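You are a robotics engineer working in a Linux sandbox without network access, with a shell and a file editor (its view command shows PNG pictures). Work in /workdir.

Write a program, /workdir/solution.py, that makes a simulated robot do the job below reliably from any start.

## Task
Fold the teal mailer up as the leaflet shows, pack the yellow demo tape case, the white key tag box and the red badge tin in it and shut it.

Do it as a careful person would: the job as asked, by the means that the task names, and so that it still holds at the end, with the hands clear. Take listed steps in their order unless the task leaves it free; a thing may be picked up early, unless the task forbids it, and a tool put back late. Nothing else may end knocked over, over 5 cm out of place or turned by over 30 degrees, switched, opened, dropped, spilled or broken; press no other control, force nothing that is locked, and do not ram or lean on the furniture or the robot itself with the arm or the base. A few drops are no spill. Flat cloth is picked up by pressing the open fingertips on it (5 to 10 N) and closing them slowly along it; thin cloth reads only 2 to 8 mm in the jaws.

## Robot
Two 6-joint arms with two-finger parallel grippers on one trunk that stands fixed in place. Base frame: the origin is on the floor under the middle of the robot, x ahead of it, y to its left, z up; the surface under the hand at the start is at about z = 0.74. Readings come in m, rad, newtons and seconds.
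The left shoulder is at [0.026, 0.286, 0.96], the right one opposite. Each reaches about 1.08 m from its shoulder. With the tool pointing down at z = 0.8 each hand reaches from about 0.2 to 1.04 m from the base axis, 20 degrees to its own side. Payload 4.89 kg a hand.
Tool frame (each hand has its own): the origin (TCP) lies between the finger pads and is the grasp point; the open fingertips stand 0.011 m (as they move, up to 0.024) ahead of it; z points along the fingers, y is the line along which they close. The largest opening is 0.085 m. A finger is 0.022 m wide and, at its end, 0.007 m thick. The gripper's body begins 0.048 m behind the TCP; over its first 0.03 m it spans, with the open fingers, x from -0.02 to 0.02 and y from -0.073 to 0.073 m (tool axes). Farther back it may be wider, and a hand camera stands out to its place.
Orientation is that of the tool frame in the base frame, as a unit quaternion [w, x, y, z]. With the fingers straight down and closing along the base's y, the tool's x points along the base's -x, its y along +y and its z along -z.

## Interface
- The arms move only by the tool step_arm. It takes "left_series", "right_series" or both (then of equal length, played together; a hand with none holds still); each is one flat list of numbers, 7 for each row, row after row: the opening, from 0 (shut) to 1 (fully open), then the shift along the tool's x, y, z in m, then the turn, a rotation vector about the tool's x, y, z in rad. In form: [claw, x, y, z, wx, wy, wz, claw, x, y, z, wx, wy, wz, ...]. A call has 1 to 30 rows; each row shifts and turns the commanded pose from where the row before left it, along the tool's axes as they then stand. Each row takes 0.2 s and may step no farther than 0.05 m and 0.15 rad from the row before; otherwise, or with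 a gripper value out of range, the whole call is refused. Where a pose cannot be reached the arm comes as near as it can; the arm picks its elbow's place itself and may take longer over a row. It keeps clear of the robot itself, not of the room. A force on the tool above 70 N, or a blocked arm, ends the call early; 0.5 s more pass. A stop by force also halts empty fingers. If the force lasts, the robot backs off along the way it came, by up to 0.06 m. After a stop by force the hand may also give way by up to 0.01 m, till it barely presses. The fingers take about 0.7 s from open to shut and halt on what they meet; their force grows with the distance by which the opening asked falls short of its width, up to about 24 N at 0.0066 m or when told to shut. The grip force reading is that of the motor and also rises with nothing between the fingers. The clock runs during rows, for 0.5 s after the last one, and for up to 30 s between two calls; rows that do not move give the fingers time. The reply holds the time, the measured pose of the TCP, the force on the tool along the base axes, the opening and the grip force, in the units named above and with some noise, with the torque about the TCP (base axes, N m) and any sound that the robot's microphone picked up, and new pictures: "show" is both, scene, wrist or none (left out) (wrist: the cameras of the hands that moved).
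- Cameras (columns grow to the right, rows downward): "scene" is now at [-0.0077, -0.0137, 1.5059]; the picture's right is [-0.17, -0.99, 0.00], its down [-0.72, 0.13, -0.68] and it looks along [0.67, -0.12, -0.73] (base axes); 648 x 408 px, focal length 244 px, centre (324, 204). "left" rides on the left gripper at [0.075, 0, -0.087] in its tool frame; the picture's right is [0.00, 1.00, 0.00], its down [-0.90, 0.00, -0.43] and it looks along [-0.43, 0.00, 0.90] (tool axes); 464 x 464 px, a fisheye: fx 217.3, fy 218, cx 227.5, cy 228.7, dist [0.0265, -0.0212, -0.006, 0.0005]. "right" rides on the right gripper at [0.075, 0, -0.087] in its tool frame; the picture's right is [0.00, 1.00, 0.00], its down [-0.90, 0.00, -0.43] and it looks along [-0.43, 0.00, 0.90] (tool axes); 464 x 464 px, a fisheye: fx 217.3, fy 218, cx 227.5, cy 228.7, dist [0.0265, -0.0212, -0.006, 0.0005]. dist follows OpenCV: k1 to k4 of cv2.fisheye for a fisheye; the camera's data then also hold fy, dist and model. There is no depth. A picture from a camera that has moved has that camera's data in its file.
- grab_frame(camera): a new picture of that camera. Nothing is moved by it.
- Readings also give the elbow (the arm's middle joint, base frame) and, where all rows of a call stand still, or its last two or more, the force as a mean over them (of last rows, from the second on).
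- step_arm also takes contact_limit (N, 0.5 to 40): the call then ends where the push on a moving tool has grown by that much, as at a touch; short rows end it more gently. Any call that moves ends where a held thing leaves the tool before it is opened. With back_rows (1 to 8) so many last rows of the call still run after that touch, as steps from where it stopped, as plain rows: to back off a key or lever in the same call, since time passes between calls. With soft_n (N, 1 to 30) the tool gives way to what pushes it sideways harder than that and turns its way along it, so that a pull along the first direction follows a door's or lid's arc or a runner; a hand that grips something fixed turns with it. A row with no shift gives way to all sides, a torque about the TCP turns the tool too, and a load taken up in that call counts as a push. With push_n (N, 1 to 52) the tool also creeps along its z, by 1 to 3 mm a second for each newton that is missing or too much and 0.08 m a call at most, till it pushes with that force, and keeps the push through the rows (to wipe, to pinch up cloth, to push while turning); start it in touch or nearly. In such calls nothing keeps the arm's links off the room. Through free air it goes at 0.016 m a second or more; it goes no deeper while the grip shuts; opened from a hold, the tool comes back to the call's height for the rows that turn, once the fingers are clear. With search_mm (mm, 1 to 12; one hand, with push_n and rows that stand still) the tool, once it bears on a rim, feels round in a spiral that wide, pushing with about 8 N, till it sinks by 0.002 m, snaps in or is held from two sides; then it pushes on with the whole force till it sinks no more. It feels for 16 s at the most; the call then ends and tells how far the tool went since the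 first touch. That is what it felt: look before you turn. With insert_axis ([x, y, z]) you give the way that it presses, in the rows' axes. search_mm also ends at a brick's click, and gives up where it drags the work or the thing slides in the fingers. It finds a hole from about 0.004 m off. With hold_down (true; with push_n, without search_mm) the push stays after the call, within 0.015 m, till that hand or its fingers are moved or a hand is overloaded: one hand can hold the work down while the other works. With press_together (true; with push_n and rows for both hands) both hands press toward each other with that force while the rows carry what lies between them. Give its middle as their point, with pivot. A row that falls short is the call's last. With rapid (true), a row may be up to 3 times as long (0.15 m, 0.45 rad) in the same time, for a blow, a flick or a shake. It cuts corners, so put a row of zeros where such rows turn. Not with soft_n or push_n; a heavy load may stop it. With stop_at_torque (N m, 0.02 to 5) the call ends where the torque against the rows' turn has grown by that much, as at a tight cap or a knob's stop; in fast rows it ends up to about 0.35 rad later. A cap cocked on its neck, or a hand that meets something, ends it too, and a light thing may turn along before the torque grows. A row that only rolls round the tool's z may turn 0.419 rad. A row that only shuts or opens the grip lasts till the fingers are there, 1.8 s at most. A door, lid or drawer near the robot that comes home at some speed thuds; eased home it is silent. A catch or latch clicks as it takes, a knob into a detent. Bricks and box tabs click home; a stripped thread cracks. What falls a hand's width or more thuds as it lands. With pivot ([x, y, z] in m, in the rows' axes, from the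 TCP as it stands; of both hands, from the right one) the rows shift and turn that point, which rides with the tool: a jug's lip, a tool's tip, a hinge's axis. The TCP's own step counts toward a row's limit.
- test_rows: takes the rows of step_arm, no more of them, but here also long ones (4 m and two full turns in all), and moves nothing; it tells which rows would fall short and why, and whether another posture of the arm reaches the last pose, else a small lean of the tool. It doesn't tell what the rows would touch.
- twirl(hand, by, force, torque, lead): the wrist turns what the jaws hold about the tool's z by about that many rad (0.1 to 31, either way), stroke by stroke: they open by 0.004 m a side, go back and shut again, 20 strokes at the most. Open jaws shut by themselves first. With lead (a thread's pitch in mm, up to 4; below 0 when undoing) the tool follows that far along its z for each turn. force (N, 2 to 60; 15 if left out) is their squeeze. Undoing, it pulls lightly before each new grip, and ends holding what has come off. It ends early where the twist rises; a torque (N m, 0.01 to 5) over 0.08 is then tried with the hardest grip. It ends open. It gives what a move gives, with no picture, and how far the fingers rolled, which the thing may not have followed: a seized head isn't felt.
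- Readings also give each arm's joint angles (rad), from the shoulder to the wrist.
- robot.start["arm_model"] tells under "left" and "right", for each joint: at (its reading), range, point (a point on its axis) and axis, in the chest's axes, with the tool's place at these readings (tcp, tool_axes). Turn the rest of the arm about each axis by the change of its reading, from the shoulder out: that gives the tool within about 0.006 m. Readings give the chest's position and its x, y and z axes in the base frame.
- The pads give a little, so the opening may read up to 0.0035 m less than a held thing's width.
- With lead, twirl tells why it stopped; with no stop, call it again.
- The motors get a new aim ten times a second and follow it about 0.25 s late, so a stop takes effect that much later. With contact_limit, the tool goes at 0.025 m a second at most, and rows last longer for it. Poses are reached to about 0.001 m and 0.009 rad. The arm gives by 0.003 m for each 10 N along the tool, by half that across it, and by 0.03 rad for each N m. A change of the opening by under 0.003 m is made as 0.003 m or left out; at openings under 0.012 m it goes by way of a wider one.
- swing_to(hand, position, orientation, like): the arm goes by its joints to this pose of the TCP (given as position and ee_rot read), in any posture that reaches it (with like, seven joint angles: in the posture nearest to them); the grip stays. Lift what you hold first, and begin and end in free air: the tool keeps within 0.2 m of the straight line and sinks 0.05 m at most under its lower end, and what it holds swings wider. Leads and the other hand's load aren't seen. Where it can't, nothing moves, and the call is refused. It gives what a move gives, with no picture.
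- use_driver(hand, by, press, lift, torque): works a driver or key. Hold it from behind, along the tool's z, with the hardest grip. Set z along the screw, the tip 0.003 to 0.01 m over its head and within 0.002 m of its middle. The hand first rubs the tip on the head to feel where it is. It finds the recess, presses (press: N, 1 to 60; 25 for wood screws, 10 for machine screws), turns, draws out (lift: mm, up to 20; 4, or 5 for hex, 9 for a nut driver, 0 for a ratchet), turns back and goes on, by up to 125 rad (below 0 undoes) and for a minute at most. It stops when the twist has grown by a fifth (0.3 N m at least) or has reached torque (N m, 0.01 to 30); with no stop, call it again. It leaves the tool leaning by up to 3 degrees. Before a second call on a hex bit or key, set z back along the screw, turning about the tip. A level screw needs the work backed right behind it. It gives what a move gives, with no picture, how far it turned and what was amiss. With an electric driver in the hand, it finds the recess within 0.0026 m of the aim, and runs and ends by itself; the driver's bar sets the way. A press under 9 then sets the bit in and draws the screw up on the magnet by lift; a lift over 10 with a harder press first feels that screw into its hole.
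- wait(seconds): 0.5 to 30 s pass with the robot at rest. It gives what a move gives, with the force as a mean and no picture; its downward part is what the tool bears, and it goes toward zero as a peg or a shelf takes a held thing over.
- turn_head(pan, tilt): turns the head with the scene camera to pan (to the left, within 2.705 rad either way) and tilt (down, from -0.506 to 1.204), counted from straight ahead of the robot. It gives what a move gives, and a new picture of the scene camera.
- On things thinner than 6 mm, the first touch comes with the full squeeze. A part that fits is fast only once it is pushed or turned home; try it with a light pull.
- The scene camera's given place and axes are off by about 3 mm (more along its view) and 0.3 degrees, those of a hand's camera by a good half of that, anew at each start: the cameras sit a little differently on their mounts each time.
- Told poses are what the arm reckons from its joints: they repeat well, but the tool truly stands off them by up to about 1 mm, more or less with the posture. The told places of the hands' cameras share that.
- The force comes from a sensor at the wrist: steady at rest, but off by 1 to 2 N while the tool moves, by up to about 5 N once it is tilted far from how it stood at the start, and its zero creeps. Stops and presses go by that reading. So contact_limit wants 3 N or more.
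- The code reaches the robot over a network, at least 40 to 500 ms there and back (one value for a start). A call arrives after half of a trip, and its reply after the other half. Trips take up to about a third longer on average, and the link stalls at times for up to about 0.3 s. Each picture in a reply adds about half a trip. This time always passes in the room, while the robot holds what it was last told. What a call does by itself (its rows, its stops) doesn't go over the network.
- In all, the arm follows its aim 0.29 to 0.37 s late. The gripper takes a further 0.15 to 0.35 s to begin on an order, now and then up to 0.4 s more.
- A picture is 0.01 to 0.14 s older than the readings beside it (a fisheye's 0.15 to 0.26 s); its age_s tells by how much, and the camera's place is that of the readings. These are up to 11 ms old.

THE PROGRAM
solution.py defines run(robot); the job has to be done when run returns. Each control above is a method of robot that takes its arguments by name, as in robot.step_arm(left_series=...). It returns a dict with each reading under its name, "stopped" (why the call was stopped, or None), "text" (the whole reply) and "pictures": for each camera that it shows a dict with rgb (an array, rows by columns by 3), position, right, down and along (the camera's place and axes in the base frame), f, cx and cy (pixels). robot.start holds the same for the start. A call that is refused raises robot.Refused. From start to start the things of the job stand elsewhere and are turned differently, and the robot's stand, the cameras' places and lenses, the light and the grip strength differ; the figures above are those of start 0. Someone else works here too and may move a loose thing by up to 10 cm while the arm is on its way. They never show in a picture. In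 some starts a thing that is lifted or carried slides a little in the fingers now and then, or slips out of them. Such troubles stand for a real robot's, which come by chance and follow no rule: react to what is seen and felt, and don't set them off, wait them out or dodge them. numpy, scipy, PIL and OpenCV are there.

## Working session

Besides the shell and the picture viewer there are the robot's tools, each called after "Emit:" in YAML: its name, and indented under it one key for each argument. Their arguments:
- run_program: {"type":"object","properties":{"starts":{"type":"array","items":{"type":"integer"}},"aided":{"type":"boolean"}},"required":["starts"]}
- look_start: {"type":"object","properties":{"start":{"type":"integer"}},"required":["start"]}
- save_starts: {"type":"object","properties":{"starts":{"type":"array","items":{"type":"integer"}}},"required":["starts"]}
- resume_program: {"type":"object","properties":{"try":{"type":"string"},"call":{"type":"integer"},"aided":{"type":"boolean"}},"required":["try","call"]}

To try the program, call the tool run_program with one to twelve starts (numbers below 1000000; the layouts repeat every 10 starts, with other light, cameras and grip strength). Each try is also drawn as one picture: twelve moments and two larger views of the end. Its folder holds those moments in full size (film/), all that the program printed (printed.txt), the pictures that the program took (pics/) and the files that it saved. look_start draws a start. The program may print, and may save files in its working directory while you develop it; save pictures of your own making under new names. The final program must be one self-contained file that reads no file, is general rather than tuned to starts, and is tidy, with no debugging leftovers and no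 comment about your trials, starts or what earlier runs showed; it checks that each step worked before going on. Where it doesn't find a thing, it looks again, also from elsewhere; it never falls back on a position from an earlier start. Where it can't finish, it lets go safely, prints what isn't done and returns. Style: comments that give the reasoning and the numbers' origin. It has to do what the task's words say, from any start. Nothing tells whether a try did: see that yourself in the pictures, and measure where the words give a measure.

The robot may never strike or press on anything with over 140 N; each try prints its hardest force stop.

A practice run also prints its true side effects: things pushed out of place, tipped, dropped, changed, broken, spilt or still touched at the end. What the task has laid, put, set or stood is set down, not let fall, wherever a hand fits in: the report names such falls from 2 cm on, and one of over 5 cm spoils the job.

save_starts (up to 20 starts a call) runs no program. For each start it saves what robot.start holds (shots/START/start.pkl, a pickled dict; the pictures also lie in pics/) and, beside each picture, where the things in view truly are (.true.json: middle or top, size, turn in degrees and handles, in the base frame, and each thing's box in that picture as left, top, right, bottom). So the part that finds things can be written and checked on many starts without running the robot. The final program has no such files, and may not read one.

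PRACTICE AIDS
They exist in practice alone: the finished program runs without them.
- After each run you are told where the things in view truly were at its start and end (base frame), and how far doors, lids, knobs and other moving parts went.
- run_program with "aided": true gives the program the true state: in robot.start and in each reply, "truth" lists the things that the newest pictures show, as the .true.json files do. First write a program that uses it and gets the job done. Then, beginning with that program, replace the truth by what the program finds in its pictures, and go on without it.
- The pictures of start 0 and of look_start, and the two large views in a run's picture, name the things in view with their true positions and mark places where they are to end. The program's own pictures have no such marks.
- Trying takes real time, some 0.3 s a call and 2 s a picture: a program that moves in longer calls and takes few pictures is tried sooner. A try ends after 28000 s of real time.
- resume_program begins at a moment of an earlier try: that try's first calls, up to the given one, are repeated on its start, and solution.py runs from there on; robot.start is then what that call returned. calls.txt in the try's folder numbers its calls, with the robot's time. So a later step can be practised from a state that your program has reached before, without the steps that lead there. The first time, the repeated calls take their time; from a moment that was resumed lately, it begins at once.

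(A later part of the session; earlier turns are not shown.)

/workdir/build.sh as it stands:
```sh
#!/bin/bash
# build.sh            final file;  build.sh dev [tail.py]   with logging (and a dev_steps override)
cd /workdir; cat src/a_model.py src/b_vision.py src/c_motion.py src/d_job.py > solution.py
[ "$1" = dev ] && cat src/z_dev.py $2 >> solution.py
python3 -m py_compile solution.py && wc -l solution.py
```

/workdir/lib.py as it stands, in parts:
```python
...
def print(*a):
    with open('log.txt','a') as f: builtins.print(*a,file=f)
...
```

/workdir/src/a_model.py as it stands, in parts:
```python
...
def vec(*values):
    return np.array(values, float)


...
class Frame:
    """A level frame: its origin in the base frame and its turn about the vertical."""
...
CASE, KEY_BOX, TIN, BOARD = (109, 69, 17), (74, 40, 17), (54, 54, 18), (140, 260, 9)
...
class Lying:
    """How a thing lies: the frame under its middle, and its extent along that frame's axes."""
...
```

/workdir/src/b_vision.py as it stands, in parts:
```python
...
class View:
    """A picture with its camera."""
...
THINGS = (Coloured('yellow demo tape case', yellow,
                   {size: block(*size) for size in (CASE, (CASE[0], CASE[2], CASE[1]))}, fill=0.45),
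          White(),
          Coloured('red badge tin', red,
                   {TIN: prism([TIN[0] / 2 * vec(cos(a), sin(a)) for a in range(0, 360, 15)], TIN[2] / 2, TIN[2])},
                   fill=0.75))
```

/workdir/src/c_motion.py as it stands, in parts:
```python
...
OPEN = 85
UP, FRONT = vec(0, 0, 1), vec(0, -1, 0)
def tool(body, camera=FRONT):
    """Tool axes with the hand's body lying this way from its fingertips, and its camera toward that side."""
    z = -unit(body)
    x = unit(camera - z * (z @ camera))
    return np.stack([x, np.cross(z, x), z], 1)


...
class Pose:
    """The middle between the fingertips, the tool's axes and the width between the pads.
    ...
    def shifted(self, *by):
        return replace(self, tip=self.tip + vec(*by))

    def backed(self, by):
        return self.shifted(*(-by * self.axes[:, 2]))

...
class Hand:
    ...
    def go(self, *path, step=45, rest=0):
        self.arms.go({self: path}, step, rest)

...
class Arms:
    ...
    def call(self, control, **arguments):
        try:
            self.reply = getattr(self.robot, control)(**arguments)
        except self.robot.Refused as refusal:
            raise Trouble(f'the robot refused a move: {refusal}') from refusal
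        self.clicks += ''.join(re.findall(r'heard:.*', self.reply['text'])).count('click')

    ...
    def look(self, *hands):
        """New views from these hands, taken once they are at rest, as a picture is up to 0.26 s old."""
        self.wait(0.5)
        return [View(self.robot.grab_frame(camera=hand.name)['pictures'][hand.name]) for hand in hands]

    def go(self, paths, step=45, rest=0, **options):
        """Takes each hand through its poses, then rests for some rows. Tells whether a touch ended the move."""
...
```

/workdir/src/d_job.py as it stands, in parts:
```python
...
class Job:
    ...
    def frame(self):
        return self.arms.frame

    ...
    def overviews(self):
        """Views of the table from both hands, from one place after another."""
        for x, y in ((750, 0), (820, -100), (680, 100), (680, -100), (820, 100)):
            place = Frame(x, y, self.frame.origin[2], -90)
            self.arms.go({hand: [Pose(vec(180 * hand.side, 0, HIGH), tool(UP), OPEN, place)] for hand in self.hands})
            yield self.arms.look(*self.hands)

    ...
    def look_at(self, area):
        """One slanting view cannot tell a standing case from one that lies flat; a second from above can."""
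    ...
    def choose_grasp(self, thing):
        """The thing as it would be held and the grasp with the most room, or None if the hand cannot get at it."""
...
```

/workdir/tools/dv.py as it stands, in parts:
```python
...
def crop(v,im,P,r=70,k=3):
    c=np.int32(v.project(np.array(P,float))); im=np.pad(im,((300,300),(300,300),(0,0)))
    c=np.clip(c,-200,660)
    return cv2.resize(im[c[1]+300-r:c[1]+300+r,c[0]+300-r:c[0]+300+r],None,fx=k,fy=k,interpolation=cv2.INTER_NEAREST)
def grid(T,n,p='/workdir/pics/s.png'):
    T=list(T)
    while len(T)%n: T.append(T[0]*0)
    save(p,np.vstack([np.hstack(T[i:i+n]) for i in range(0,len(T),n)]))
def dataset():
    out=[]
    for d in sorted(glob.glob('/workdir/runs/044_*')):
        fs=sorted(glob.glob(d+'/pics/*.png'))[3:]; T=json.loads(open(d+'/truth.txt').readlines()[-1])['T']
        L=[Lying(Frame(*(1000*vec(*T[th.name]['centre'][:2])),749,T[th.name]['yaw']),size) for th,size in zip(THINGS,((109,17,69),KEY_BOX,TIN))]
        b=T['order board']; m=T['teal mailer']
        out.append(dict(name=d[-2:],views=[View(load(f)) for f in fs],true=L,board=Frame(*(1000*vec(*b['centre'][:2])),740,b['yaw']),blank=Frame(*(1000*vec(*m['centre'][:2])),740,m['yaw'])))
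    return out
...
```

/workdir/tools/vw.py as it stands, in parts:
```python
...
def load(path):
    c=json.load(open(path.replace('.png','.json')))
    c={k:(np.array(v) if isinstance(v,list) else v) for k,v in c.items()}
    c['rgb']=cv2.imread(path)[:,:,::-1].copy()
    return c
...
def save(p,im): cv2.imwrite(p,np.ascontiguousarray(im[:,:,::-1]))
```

Emit:
save_starts:
  starts: [140,141,142,143,144,145,146,147,148,149,150,151,152,153,154,155,156,157,158,159]

```text
shots/140: start.pkl, pics/000_scene.true.json, pics/000_right.true.json, pics/000_left.true.json
shots/141: start.pkl, pics/000_scene.true.json, pics/000_right.true.json, pics/000_left.true.json
shots/142: start.pkl, pics/000_scene.true.json, pics/000_right.true.json, pics/000_left.true.json
shots/143: start.pkl, pics/000_scene.true.json, pics/000_right.true.json, pics/000_left.true.json
shots/144: start.pkl, pics/000_scene.true.json, pics/000_right.true.json, pics/000_left.true.json
shots/145: start.pkl, pics/000_scene.true.json, pics/000_right.true.json, pics/000_left.true.json
shots/146: start.pkl, pics/000_scene.true.json, pics/000_right.true.json, pics/000_left.true.json
shots/147: start.pkl, pics/000_scene.true.json, pics/000_right.true.json, pics/000_left.true.json
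shots/148: start.pkl, pics/000_scene.true.json, pics/000_right.true.json, pics/000_left.true.json
shots/149: start.pkl, pics/000_scene.true.json, pics/000_right.true.json, pics/000_left.true.json
shots/150: start.pkl, pics/000_scene.true.json, pics/000_right.true.json, pics/000_left.true.json
shots/151: start.pkl, pics/000_scene.true.json, pics/000_right.true.json, pics/000_left.true.json
shots/152: start.pkl, pics/000_scene.true.json, pics/000_right.true.json, pics/000_left.true.json
shots/153: start.pkl, pics/000_scene.true.json, pics/000_right.true.json, pics/000_left.true.json
shots/154: start.pkl, pics/000_scene.true.json, pics/000_right.true.json, pics/000_left.true.json
shots/155: start.pkl, pics/000_scene.true.json, pics/000_right.true.json, pics/000_left.true.json
shots/156: start.pkl, pics/000_scene.true.json, pics/000_right.true.json, pics/000_left.true.json
shots/157: start.pkl, pics/000_scene.true.json, pics/000_right.true.json, pics/000_left.true.json
shots/158: start.pkl, pics/000_scene.true.json, pics/000_right.true.json, pics/000_left.true.json
shots/159: start.pkl, pics/000_scene.true.json, pics/000_right.true.json, pics/000_left.true.json
```

Emit:
save_starts:
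  starts: [160,161,162,163,164,165,166,167,168,169,170,171,172,173,174,175,176,177,178,179]

```text
shots/160: start.pkl, pics/000_scene.true.json, pics/000_right.true.json, pics/000_left.true.json
shots/161: start.pkl, pics/000_scene.true.json, pics/000_right.true.json, pics/000_left.true.json
shots/162: start.pkl, pics/000_scene.true.json, pics/000_right.true.json, pics/000_left.true.json
shots/163: start.pkl, pics/000_scene.true.json, pics/000_right.true.json, pics/000_left.true.json
shots/164: start.pkl, pics/000_scene.true.json, pics/000_right.true.json, pics/000_left.true.json
shots/165: start.pkl, pics/000_scene.true.json, pics/000_right.true.json, pics/000_left.true.json
shots/166: start.pkl, pics/000_scene.true.json, pics/000_right.true.json, pics/000_left.true.json
shots/167: start.pkl, pics/000_scene.true.json, pics/000_right.true.json, pics/000_left.true.json
shots/168: start.pkl, pics/000_scene.true.json, pics/000_right.true.json, pics/000_left.true.json
shots/169: start.pkl, pics/000_scene.true.json, pics/000_right.true.json, pics/000_left.true.json
shots/170: start.pkl, pics/000_scene.true.json, pics/000_right.true.json, pics/000_left.true.json
shots/171: start.pkl, pics/000_scene.true.json, pics/000_right.true.json, pics/000_left.true.json
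shots/172: start.pkl, pics/000_scene.true.json, pics/000_right.true.json, pics/000_left.true.json
shots/173: start.pkl, pics/000_scene.true.json, pics/000_right.true.json, pics/000_left.true.json
shots/174: start.pkl, pics/000_scene.true.json, pics/000_right.true.json, pics/000_left.true.json
shots/175: start.pkl, pics/000_scene.true.json, pics/000_right.true.json, pics/000_left.true.json
shots/176: start.pkl, pics/000_scene.true.json, pics/000_right.true.json, pics/000_left.true.json
shots/177: start.pkl, pics/000_scene.true.json, pics/000_right.true.json, pics/000_left.true.json
shots/178: start.pkl, pics/000_scene.true.json, pics/000_right.true.json, pics/000_left.true.json
shots/179: start.pkl, pics/000_scene.true.json, pics/000_right.true.json, pics/000_left.true.json
```

```bash
cd /workdir; cat > /tmp/a.py <<'E'
exec(open('/workdir/tools/dv.py').read())
T=[]
for s in range(100,180):
    v=View(load(f'shots/{s}/pics/000_left.png')); tr=json.load(open(f'shots/{s%10}/pics/000_scene.true.json'))
    tr=tr if isinstance(tr,list) else tr['things']
    b=[t for t in tr if t['name']=='order board'][0]
    im=crop(v,np.uint8(v.lens['rgb']),1000*vec(*b['centre'])+(20,0,0),80,1.15); cv2.putText(im,str(s),(2,14),0,0.5,(0,0,255),2); T.append(im)
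grid(T,10)
E
python3 /tmp/a.py
```

```text
Traceback (most recent call last):
  File "/tmp/a.py", line 6, in <module>
    b=[t for t in tr if t['name']=='order board'][0]
      ~~~~~~~~~~~~~~~~~~~~~~~~~~~~~~~~~~~~~~~~~~~^^^
IndexError: list index out of range
```

View /workdir/pics/s.png

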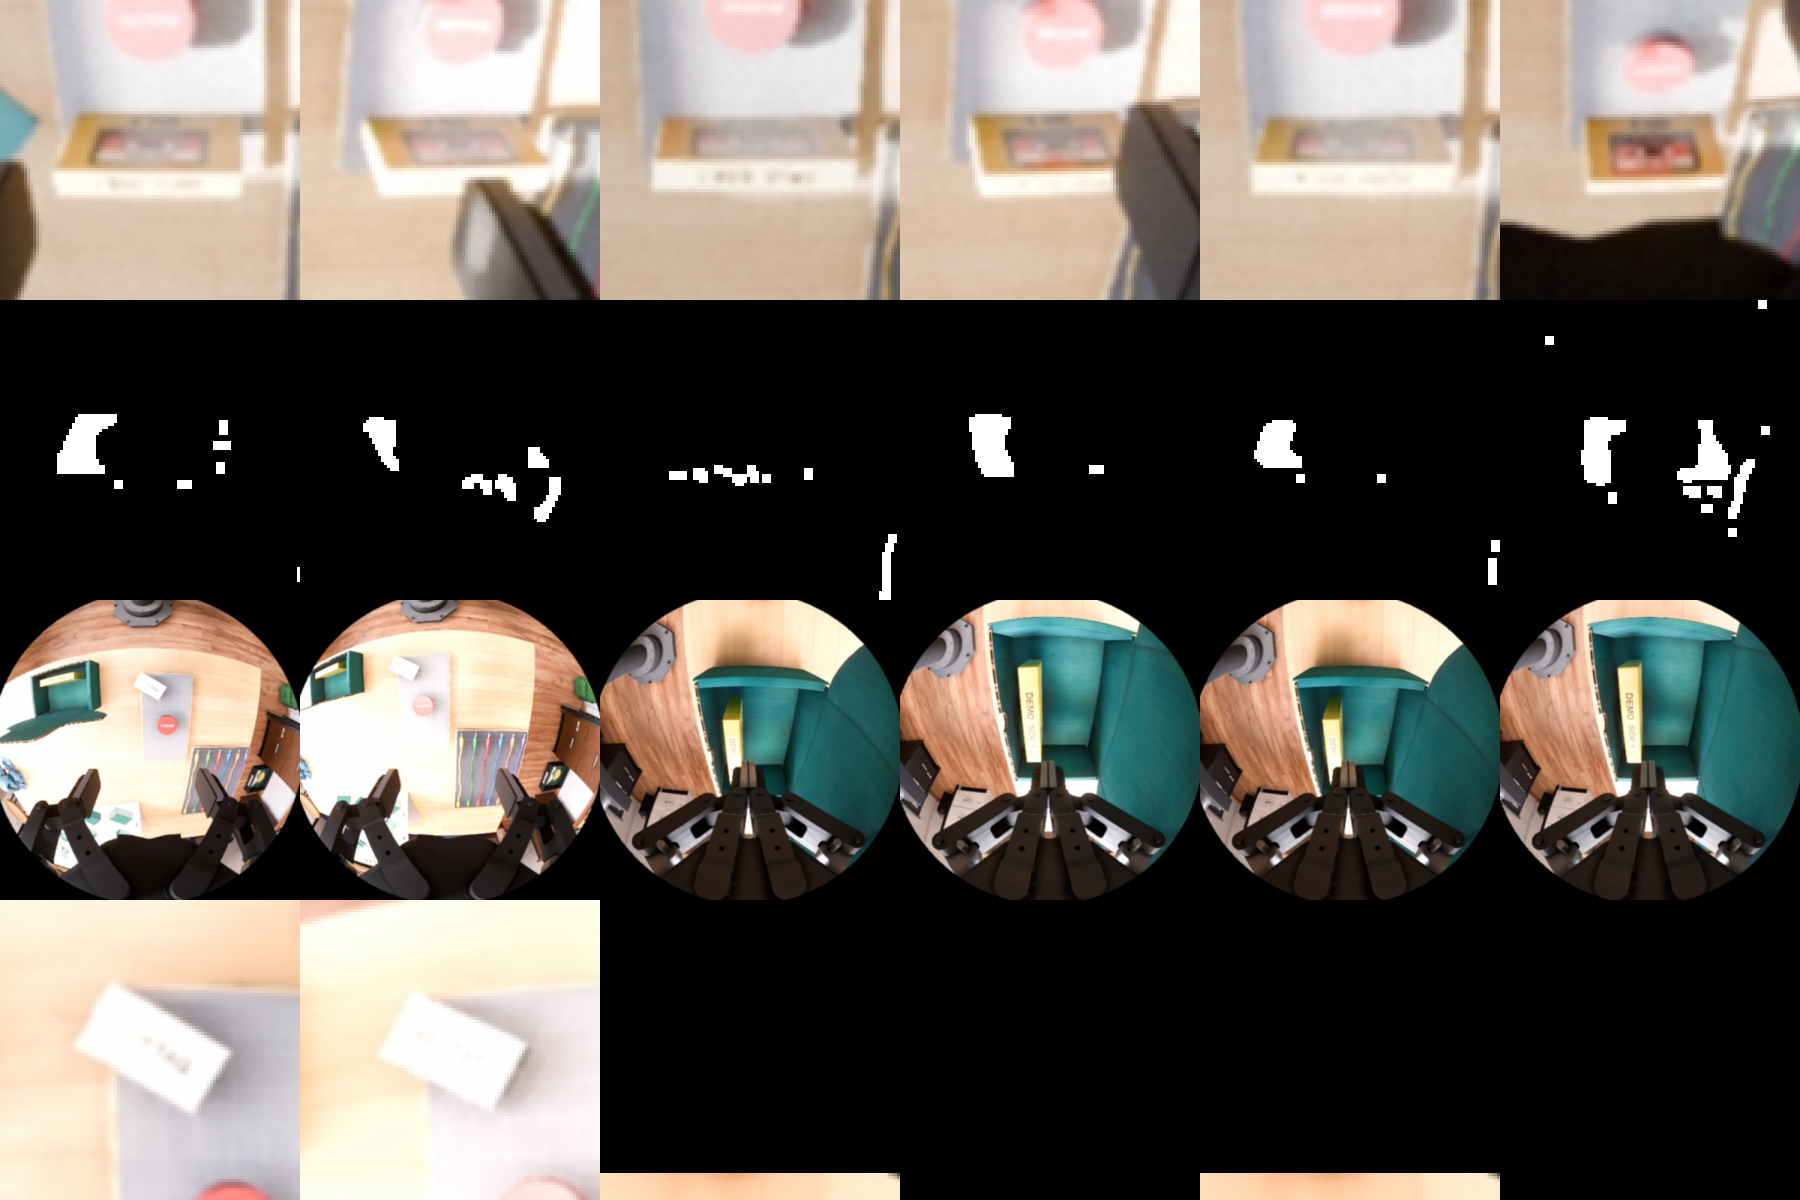

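```bash
cd /workdir && cat > tools/lay.py <<'E'
# true places of the things in each of the ten layouts
def layouts():
    L={}
    for s in list(range(20))+list(range(100,130)):
        for c in ('scene','left','right'):
            tr=json.load(open(f'/workdir/shots/{s}/pics/000_{c}.true.json')); tr=tr if isinstance(tr,list) else tr['things']
            for t in tr: L.setdefault(s%10,{}).setdefault(t['name'],t)
    return L
LAY=layouts()
def true_things(s):
    T=LAY[s%10]
    return [Lying(Frame(*(1000*vec(*T[n]['centre'][:2])),748.5,T[n]['yaw']),size) for n,size in (('yellow demo tape case',(109,17,69)),('white key tag box',KEY_BOX),('red badge tin',TIN))]
E
cat > /tmp/a.py <<'E'
exec(open('/workdir/tools/dv.py').read()); exec(open('/workdir/tools/lay.py').read())
T=[]
for s in range(100,180):
    v=View(load(f'shots/{s}/pics/000_left.png'))
    im=crop(v,np.uint8(v.lens['rgb']),true_things(s)[2].frame.origin,80,1.15); cv2.putText(im,str(s),(2,14),0,0.5,(0,0,255),2); T.append(im)
grid(T,10)
for k in range(10): print(k,[(l.frame.origin[:2].tolist(),l.frame.yaw) for l in true_things(k)])
E
python3 /tmp/a.py
```

```text
0 [([840.0, 75.0], -90.0), ([648.0, 111.0], -27.0), ([760.0, 75.0], -90.0)]
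1 [([890.0, 75.0], -90.0), ([707.0, 29.0], 59.0), ([810.0, 75.0], -90.0)]
2 [([740.0, 125.0], -90.0), ([556.0, 80.0], 178.0), ([660.0, 125.0], -90.0)]
3 [([733.0, 123.0], -89.0), ([554.0, 165.0], -14.0), ([653.0, 122.0], -89.0)]
4 [([890.0, 125.0], -90.0), ([689.0, 80.0], -114.0), ([810.0, 125.0], -90.0)]
5 [([890.0, 125.0], -90.0), ([689.0, 133.0], 85.0), ([810.0, 125.0], -90.0)]
6 [([740.0, 225.0], -90.0), ([547.0, 192.0], -73.0), ([660.0, 225.0], -90.0)]
7 [([890.0, 175.0], -90.0), ([680.0, 166.0], 101.0), ([810.0, 175.0], -90.0)]
8 [([790.0, 275.0], -90.0), ([599.0, 318.0], -57.0), ([710.0, 275.0], -90.0)]
9 [([875.0, 123.0], -89.0), ([690.0, 75.0], 152.0), ([795.0, 121.0], -89.0)]
```

View /workdir/pics/s.png

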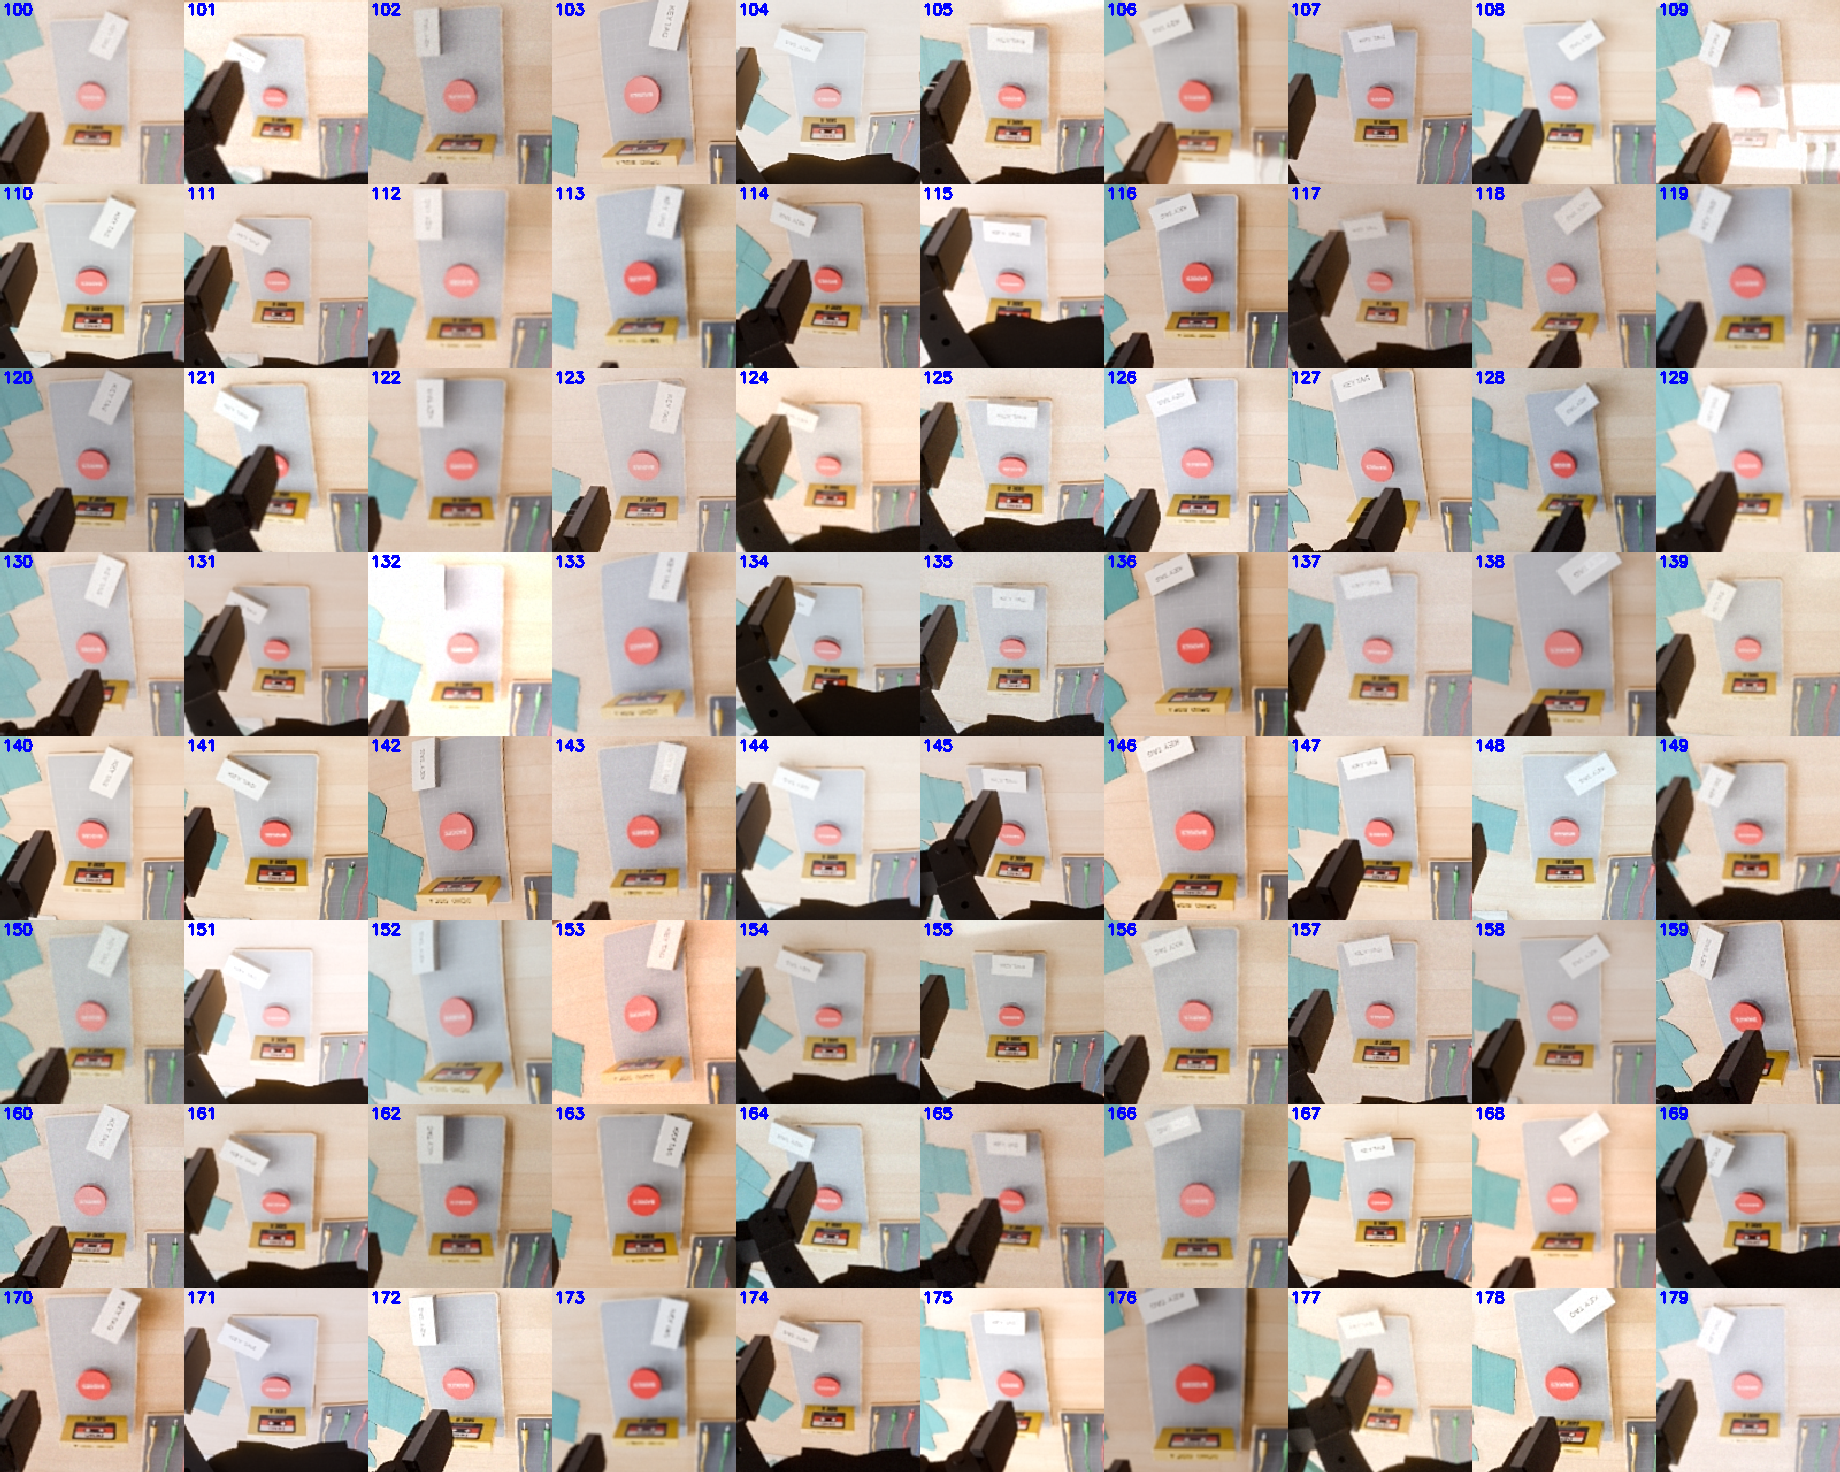

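```bash
cd /workdir && cat > /tmp/a.py <<'E'
exec(open('/workdir/tools/dv.py').read()); exec(open('/workdir/tools/lay.py').read())
T=[]
for d in ('shots/109','shots/132','shots/153','runs/071_start71','runs/071_start74'):
    row=[]
    for c in ('left','right','scene'):
        im=load(f'{d}/pics/000_{c}.png')['rgb']; row.append(cv2.resize(im,(int(im.shape[1]*330/im.shape[0]),330)))
    T.append(np.hstack(row))
save('pics/s.png',np.vstack(T))
E
python3 /tmp/a.py
```

```text
(no output)
```

View /workdir/pics/s.png

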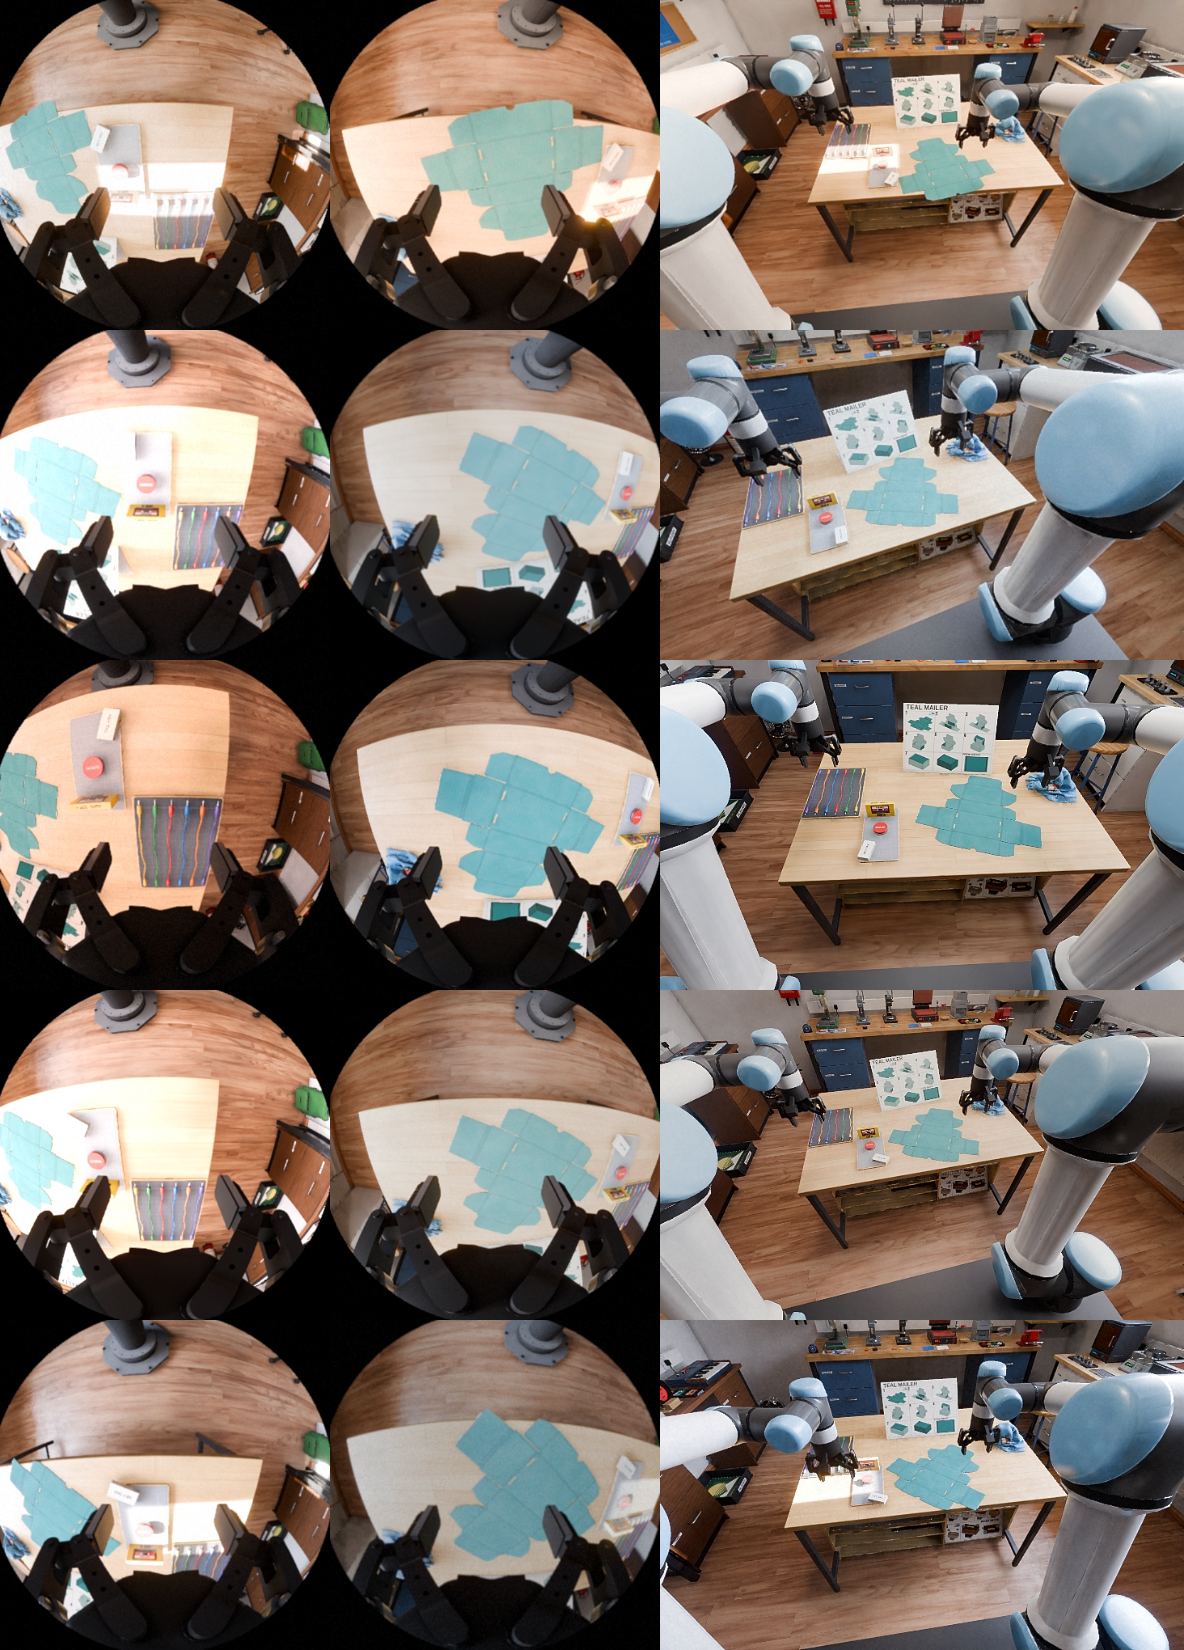

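```bash
cd /workdir && cat > tools/data_tail.py <<'E'
def dev_steps(job, spy):
    def collect():
        tags = open('tags.txt', 'w')
        def note(*t): builtins.print(*t, file=tags, flush=True)
        next(job.overviews()); note('over left'); note('over right')
        T = spy.T; L, R = job.hands
        job.arms.frame = Frame(685, -200, 740, -90)
        R.go(Pose(vec(215, 60, 240), tool(UP)))
        lay = [Lying(Frame(*(1000 * vec(*T[th.name]['centre'][:2])), 749, T[th.name]['yaw']), size) for th, size in zip(THINGS, ((109, 17, 69), KEY_BOX, TIN))]
        for k, (th, l) in enumerate(zip(THINGS, lay)):
            job.look_at(Frame(*l.frame.origin, -90)); note(k, 'A'); note(k, 'B')
            for tag, aside in (('C', (-70, -60)), ('D', (-20, 70))):
                L.go(Pose(vec(0, 0, 170), tool(UP), OPEN, Frame(*(l.frame.origin + (*aside, 0)), -90))); job.arms.look(L); note(k, tag)
            job.last_seen = {th: l}
            if c := job.choose_grasp(th):
                g = c[1]; near = g.backed(95 - g.tip[2] / 2)
                L.go(near.shifted(0, 0, 80), near); job.arms.look(L); note(k, 'E')
                L.go(near.shifted(0, 0, 120))
        x, y, _ = lay[2].frame.origin
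        L.go(Pose(vec(0, 0, 300), tool(UP), OPEN, Frame(600, y + 330, 740, -90)))
        job.arms.call('turn_head', pan=float(np.arctan2(y, x)), tilt=0.8); note('scene')
        R.go(Pose(vec(0, 0, 280), tool(UP), OPEN, Frame(min(x, 720), y - 120, 740, -90))); job.arms.look(R); note('right')
    return [('collect', collect)]
E
./build.sh dev tools/data_tail.py
```

```text
1738 solution.py
```

Emit:
run_program:
  starts: [71,74,109,132,151,153,124,168,106,177,152,117]
  aided: true

```text
start 71: the program ran to its end; ended at 66 s after 64 calls; force stops 0; side effects: none; picture: runs/076_start71/film.png
truly, at the start (base frame, m): teal mailer middle [0.788, -0.257, 0.741], turned -115.0 degrees; yellow demo tape case middle [0.89, 0.075, 0.783], turned -90.0 degrees; teal mailer inside top [0.792, -0.258, 0.743], turned -115.0 degrees; white key tag box middle [0.707, 0.029, 0.757], turned 59.0 degrees; red badge tin middle [0.81, 0.075, 0.758], turned -90.0 degrees; teal mailer right front ear middle [0.655, -0.324, 0.741], turned to -0.0 degrees (shut 90.0, open 0.0); teal mailer right wall top middle [0.718, -0.41, 0.741], turned to 0.0 degrees (shut 90.0, open 0.0); teal mailer right inner wall middle [0.702, -0.444, 0.741], turned to 0.0 degrees (shut 90.0, open 0.0); teal mailer right outer wall middle [0.734, -0.374, 0.741], turned to -0.0 degrees (shut 90.0, open 0.0); teal mailer front wall middle [0.702, -0.218, 0.741], turned to 0.0 degrees (shut 90.0, open 0.0); teal mailer right back ear middle [0.824, -0.401, 0.741], turned to 0.0 degrees (shut 90.0, open 0.0); red patch plug middle [0.912, 0.258, 0.754], turned -90.0 degrees; order board middle [0.8, 0.075, 0.744], turned -90.0 degrees; green patch plug middle [0.912, 0.218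, 0.754], turned -90.0 degrees; blue patch plug middle [0.912, 0.298, 0.754], turned -90.0 degrees; yellow patch plug middle [0.912, 0.178, 0.754], turned -90.0 degrees
truly, at the end (base frame, m): teal mailer middle [0.788, -0.257, 0.741], turned -115.0 degrees; yellow demo tape case middle [0.89, 0.075, 0.783], turned -90.0 degrees; teal mailer inside top [0.792, -0.258, 0.743], turned -115.0 degrees; white key tag box middle [0.707, 0.029, 0.757], turned 59.0 degrees; red badge tin middle [0.81, 0.075, 0.758], turned -90.0 degrees; teal mailer left front ear middle [0.752, -0.112, 0.741], turned to -0.0 degrees (shut 90.0, open 0.0); order board middle [0.8, 0.075, 0.744], turned -90.0 degrees; teal mailer left wall top middle [0.858, -0.104, 0.741], turned to 0.0 degrees (shut 90.0, open 0.0); teal mailer left outer wall middle [0.842, -0.139, 0.741], turned to -0.0 degrees (shut 90.0, open 0.0); teal mailer left inner wall middle [0.874, -0.069, 0.741], turned to 0.0 degrees (shut 90.0, open 0.0); teal mailer front wall middle [0.702, -0.218, 0.741], turned to 0.0 degrees (shut 90.0, open 0.0); teal mailer left back ear middle [0.921, -0.19, 0.741], turned to 0.0 degrees (shut 90.0, open 0.0); yellow patch plug middle [0.912, 0.178, 0.754], turned -90.0 degrees; teal mailer right front ear middle [0.655, -0.324, 0.741], turned to -0.0 degrees (shut 90.0, open 0.0); teal mailer back wall middle [0.874, -0.296, 0.741], turned to -0.0 degrees (shut 90.0, open 0.0); green patch plug middle [0.912, 0.218, 0.754], turned -90.0 degrees
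truly, parts that move: teal mailer right front ear turns from 90 (shut) to 0 (open) degrees: -0 at the start, -0 to -0 on the way, -0 at the end; teal mailer right wall top turns from 90 (shut) to 0 (open) degrees: 0 at the start, 0 to 0 on the way, 0 at the end; teal mailer right inner wall turns from 90 (shut) to 0 (open) degrees: 0 at the start, 0 to 0 on the way, 0 at the end; teal mailer right outer wall turns from 90 (shut) to 0 (open) degrees: -0 at the start, -0 to -0 on the way, -0 at the end; teal mailer front wall turns from 90 (shut) to 0 (open) degrees: 0 at the start, 0 to 0 on the way, 0 at the end; teal mailer right back ear turns from 90 (shut) to 0 (open) degrees: 0 at the start, 0 to 0 on the way, 0 at the end; teal mailer left front ear turns from 90 (shut) to 0 (open) degrees: -0 at the start, -0 to -0 on the way, -0 at the end; teal mailer left outer wall turns from 90 (shut) to 0 (open) degrees: -0 at the start, -0 to -0 on the way, -0 at the end
The mailer is folded, packed and shut.

start 74: the program ran to its end; ended at 69 s after 64 calls; force stops 0; side effects: none; picture: runs/076_start74/film.png
truly, at the start (base frame, m): teal mailer middle [0.774, -0.175, 0.741], turned -131.0 degrees; yellow demo tape case middle [0.89, 0.125, 0.783], turned -90.0 degrees; teal mailer inside top [0.777, -0.177, 0.743], turned -131.0 degrees; white key tag box middle [0.689, 0.08, 0.757], turned -114.0 degrees; red badge tin middle [0.81, 0.125, 0.758], turned -90.0 degrees; teal mailer right wall top middle [0.663, -0.301, 0.741], turned to 0.0 degrees (shut 90.0, open 0.0); teal mailer right inner wall middle [0.638, -0.329, 0.741], turned to 0.0 degrees (shut 90.0, open 0.0); teal mailer right outer wall middle [0.689, -0.271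, 0.741], turned to -0.0 degrees (shut 90.0, open 0.0); teal mailer right back ear middle [0.767, -0.323, 0.741], turned to 0.0 degrees (shut 90.0, open 0.0); teal mailer right front ear middle [0.628, -0.2, 0.741], turned to -0.0 degrees (shut 90.0, open 0.0); teal mailer right lid wing middle [0.843, -0.38, 0.741], turned to 0.0 degrees (shut 90.0, open 0.0); teal mailer back wall middle [0.846, -0.237, 0.741], turned to -0.0 degrees (shut 90.0, open 0.0); teal mailer front wall middle [0.704, -0.112, 0.741], turned to 0.0 degrees (shut 90.0, open 0.0); order board middle [0.8, 0.125, 0.744], turned -90.0 degrees; teal mailer lid middle [0.915, -0.299, 0.741], turned to -0.0 degrees (shut 90.0, open 0.0); teal mailer left front ear middle [0.782, -0.026, 0.741], turned to -0.0 degrees (shut 90.0, open 0.0)
truly, at the end (base frame, m): teal mailer middle [0.774, -0.175, 0.741], turned -131.0 degrees; yellow demo tape case middle [0.89, 0.125, 0.783], turned -90.0 degrees; teal mailer inside top [0.777, -0.177, 0.743], turned -131.0 degrees; white key tag box middle [0.689, 0.08, 0.757], turned -114.0 degrees; red badge tin middle [0.81, 0.125, 0.758], turned -90.0 degrees; teal mailer left front ear middle [0.782, -0.026, 0.741], turned to -0.0 degrees (shut 90.0, open 0.0); teal mailer front wall middle [0.704, -0.112, 0.741], turned to 0.0 degrees (shut 90.0, open 0.0); order board middle [0.8, 0.125, 0.744], turned -90.0 degrees; teal mailer left outer wall middle [0.86, -0.078, 0.741], turned to -0.0 degrees (shut 90.0, open 0.0); teal mailer left wall top middle [0.885, -0.049, 0.741], turned to 0.0 degrees (shut 90.0, open 0.0); teal mailer left inner wall middle [0.911, -0.02, 0.741], turned to 0.0 degrees (shut 90.0, open 0.0); teal mailer right front ear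 middle [0.628, -0.2, 0.741], turned to -0.0 degrees (shut 90.0, open 0.0); teal mailer left back ear middle [0.921, -0.149, 0.741], turned to 0.0 degrees (shut 90.0, open 0.0); teal mailer back wall middle [0.846, -0.237, 0.741], turned to -0.0 degrees (shut 90.0, open 0.0); teal mailer right outer wall middle [0.689, -0.271, 0.741], turned to -0.0 degrees (shut 90.0, open 0.0); yellow patch plug middle [0.912, 0.228, 0.754], turned -90.0 degrees
truly, parts that move: teal mailer right wall top turns from 90 (shut) to 0 (open) degrees: 0 at the start, 0 to 0 on the way, 0 at the end; teal mailer right inner wall turns from 90 (shut) to 0 (open) degrees: 0 at the start, 0 to 0 on the way, 0 at the end; teal mailer right outer wall turns from 90 (shut) to 0 (open) degrees: -0 at the start, -0 to -0 on the way, -0 at the end; teal mailer right back ear turns from 90 (shut) to 0 (open) degrees: 0 at the start, 0 to 0 on the way, 0 at the end; teal mailer right front ear turns from 90 (shut) to 0 (open) degrees: -0 at the start, -0 to -0 on the way, -0 at the end; teal mailer right lid wing turns from 90 (shut) to 0 (open) degrees: 0 at the start, 0 to 0 on the way, 0 at the end; teal mailer back wall turns from 90 (shut) to 0 (open) degrees: -0 at the start, -0 to -0 on the way, -0 at the end; teal mailer front wall turns from 90 (shut) to 0 (open) degrees: 0 at the start, 0 to 0 on the way, 0 at the end
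The mailer is folded, packed and shut.

start 109: the program ran to its end; ended at 67 s after 64 calls; force stops 0; side effects: none; picture: runs/076_start109/film.png
truly, at the start (base frame, m): teal mailer middle [0.707, -0.2, 0.741], turned -78.0 degrees; yellow demo tape case middle [0.875, 0.123, 0.783], turned -89.0 degrees; teal mailer inside top [0.711, -0.199, 0.743], turned -78.0 degrees; white key tag box middle [0.69, 0.075, 0.757], turned 152.0 degrees; red badge tin middle [0.795, 0.121, 0.758], turned -89.0 degrees; teal mailer front wall middle [0.615, -0.219, 0.741], turned to -0.0 degrees (shut 90.0, open 0.0); teal mailer right front ear middle [0.639, -0.333, 0.741], turned to -0.0 degrees (shut 90.0, open 0.0); teal mailer right outer wall middle [0.733, -0.326, 0.741], turned to -0.0 degrees (shut 90.0, open 0.0); teal mailer right wall top middle [0.74, -0.364, 0.741], turned to 0.0 degrees (shut 90.0, open 0.0); teal mailer left front ear middle [0.592, -0.104, 0.741], turned to -0.0 degrees (shut 90.0, open 0.0); teal mailer right inner wall middle [0.748, -0.402, 0.741], turned to 0.0 degrees (shut 90.0, open 0.0); teal mailer back wall middle [0.8, -0.181, 0.741], turned to -0.0 degrees (shut 90.0, open 0.0); teal mailer right back ear middle [0.821, -0.295, 0.741], turned to 0.0 degrees (shut 90.0, open 0.0); teal mailer left outer wall middle [0.681, -0.074, 0.741], turned to -0.0 degrees (shut 90.0, open 0.0); teal mailer left wall top middle [0.673, -0.035, 0.741], turned to 0.0 degrees (shut 90.0, open 0.0); teal mailer left back ear middle [0.775, -0.067, 0.741], turned to 0.0 degrees (shut 90.0, open 0.0)
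truly, at the end (base frame, m): teal mailer middle [0.707, -0.2, 0.741], turned -78.0 degrees; yellow demo tape case middle [0.875, 0.123, 0.783], turned -89.0 degrees; teal mailer inside top [0.711, -0.199, 0.743], turned -78.0 degrees; white key tag box middle [0.69, 0.075, 0.757], turned 152.0 degrees; red badge tin middle [0.795, 0.121, 0.758], turned -89.0 degrees; teal mailer left inner wall middle [0.666, 0.002, 0.741], turned to 0.0 degrees (shut 90.0, open 0.0); teal mailer left wall top middle [0.673, -0.035, 0.741], turned to 0.0 degrees (shut 90.0, open 0.0); teal mailer left outer wall middle [0.681, -0.074, 0.741], turned to -0.0 degrees (shut 90.0, open 0.0); teal mailer left back ear middle [0.775, -0.067, 0.741], turned to 0.0 degrees (shut 90.0, open 0.0); order board middle [0.785, 0.121, 0.744], turned -89.0 degrees; teal mailer left lid wing middle [0.869, -0.056, 0.741], turned to 0.0 degrees (shut 90.0, open 0.0); teal mailer left front ear middle [0.592, -0.104, 0.741], turned to -0.0 degrees (shut 90.0, open 0.0); teal mailer back wall middle [0.8, -0.181, 0.741], turned to -0.0 degrees (shut 90.0, open 0.0); teal mailer lid middle [0.891, -0.163, 0.741], turned to -0.0 degrees (shut 90.0, open 0.0); teal mailer front wall middle [0.615, -0.219, 0.741], turned to -0.0 degrees (shut 90.0, open 0.0); yellow patch plug middle [0.912, 0.228, 0.754], turned -90.0 degrees
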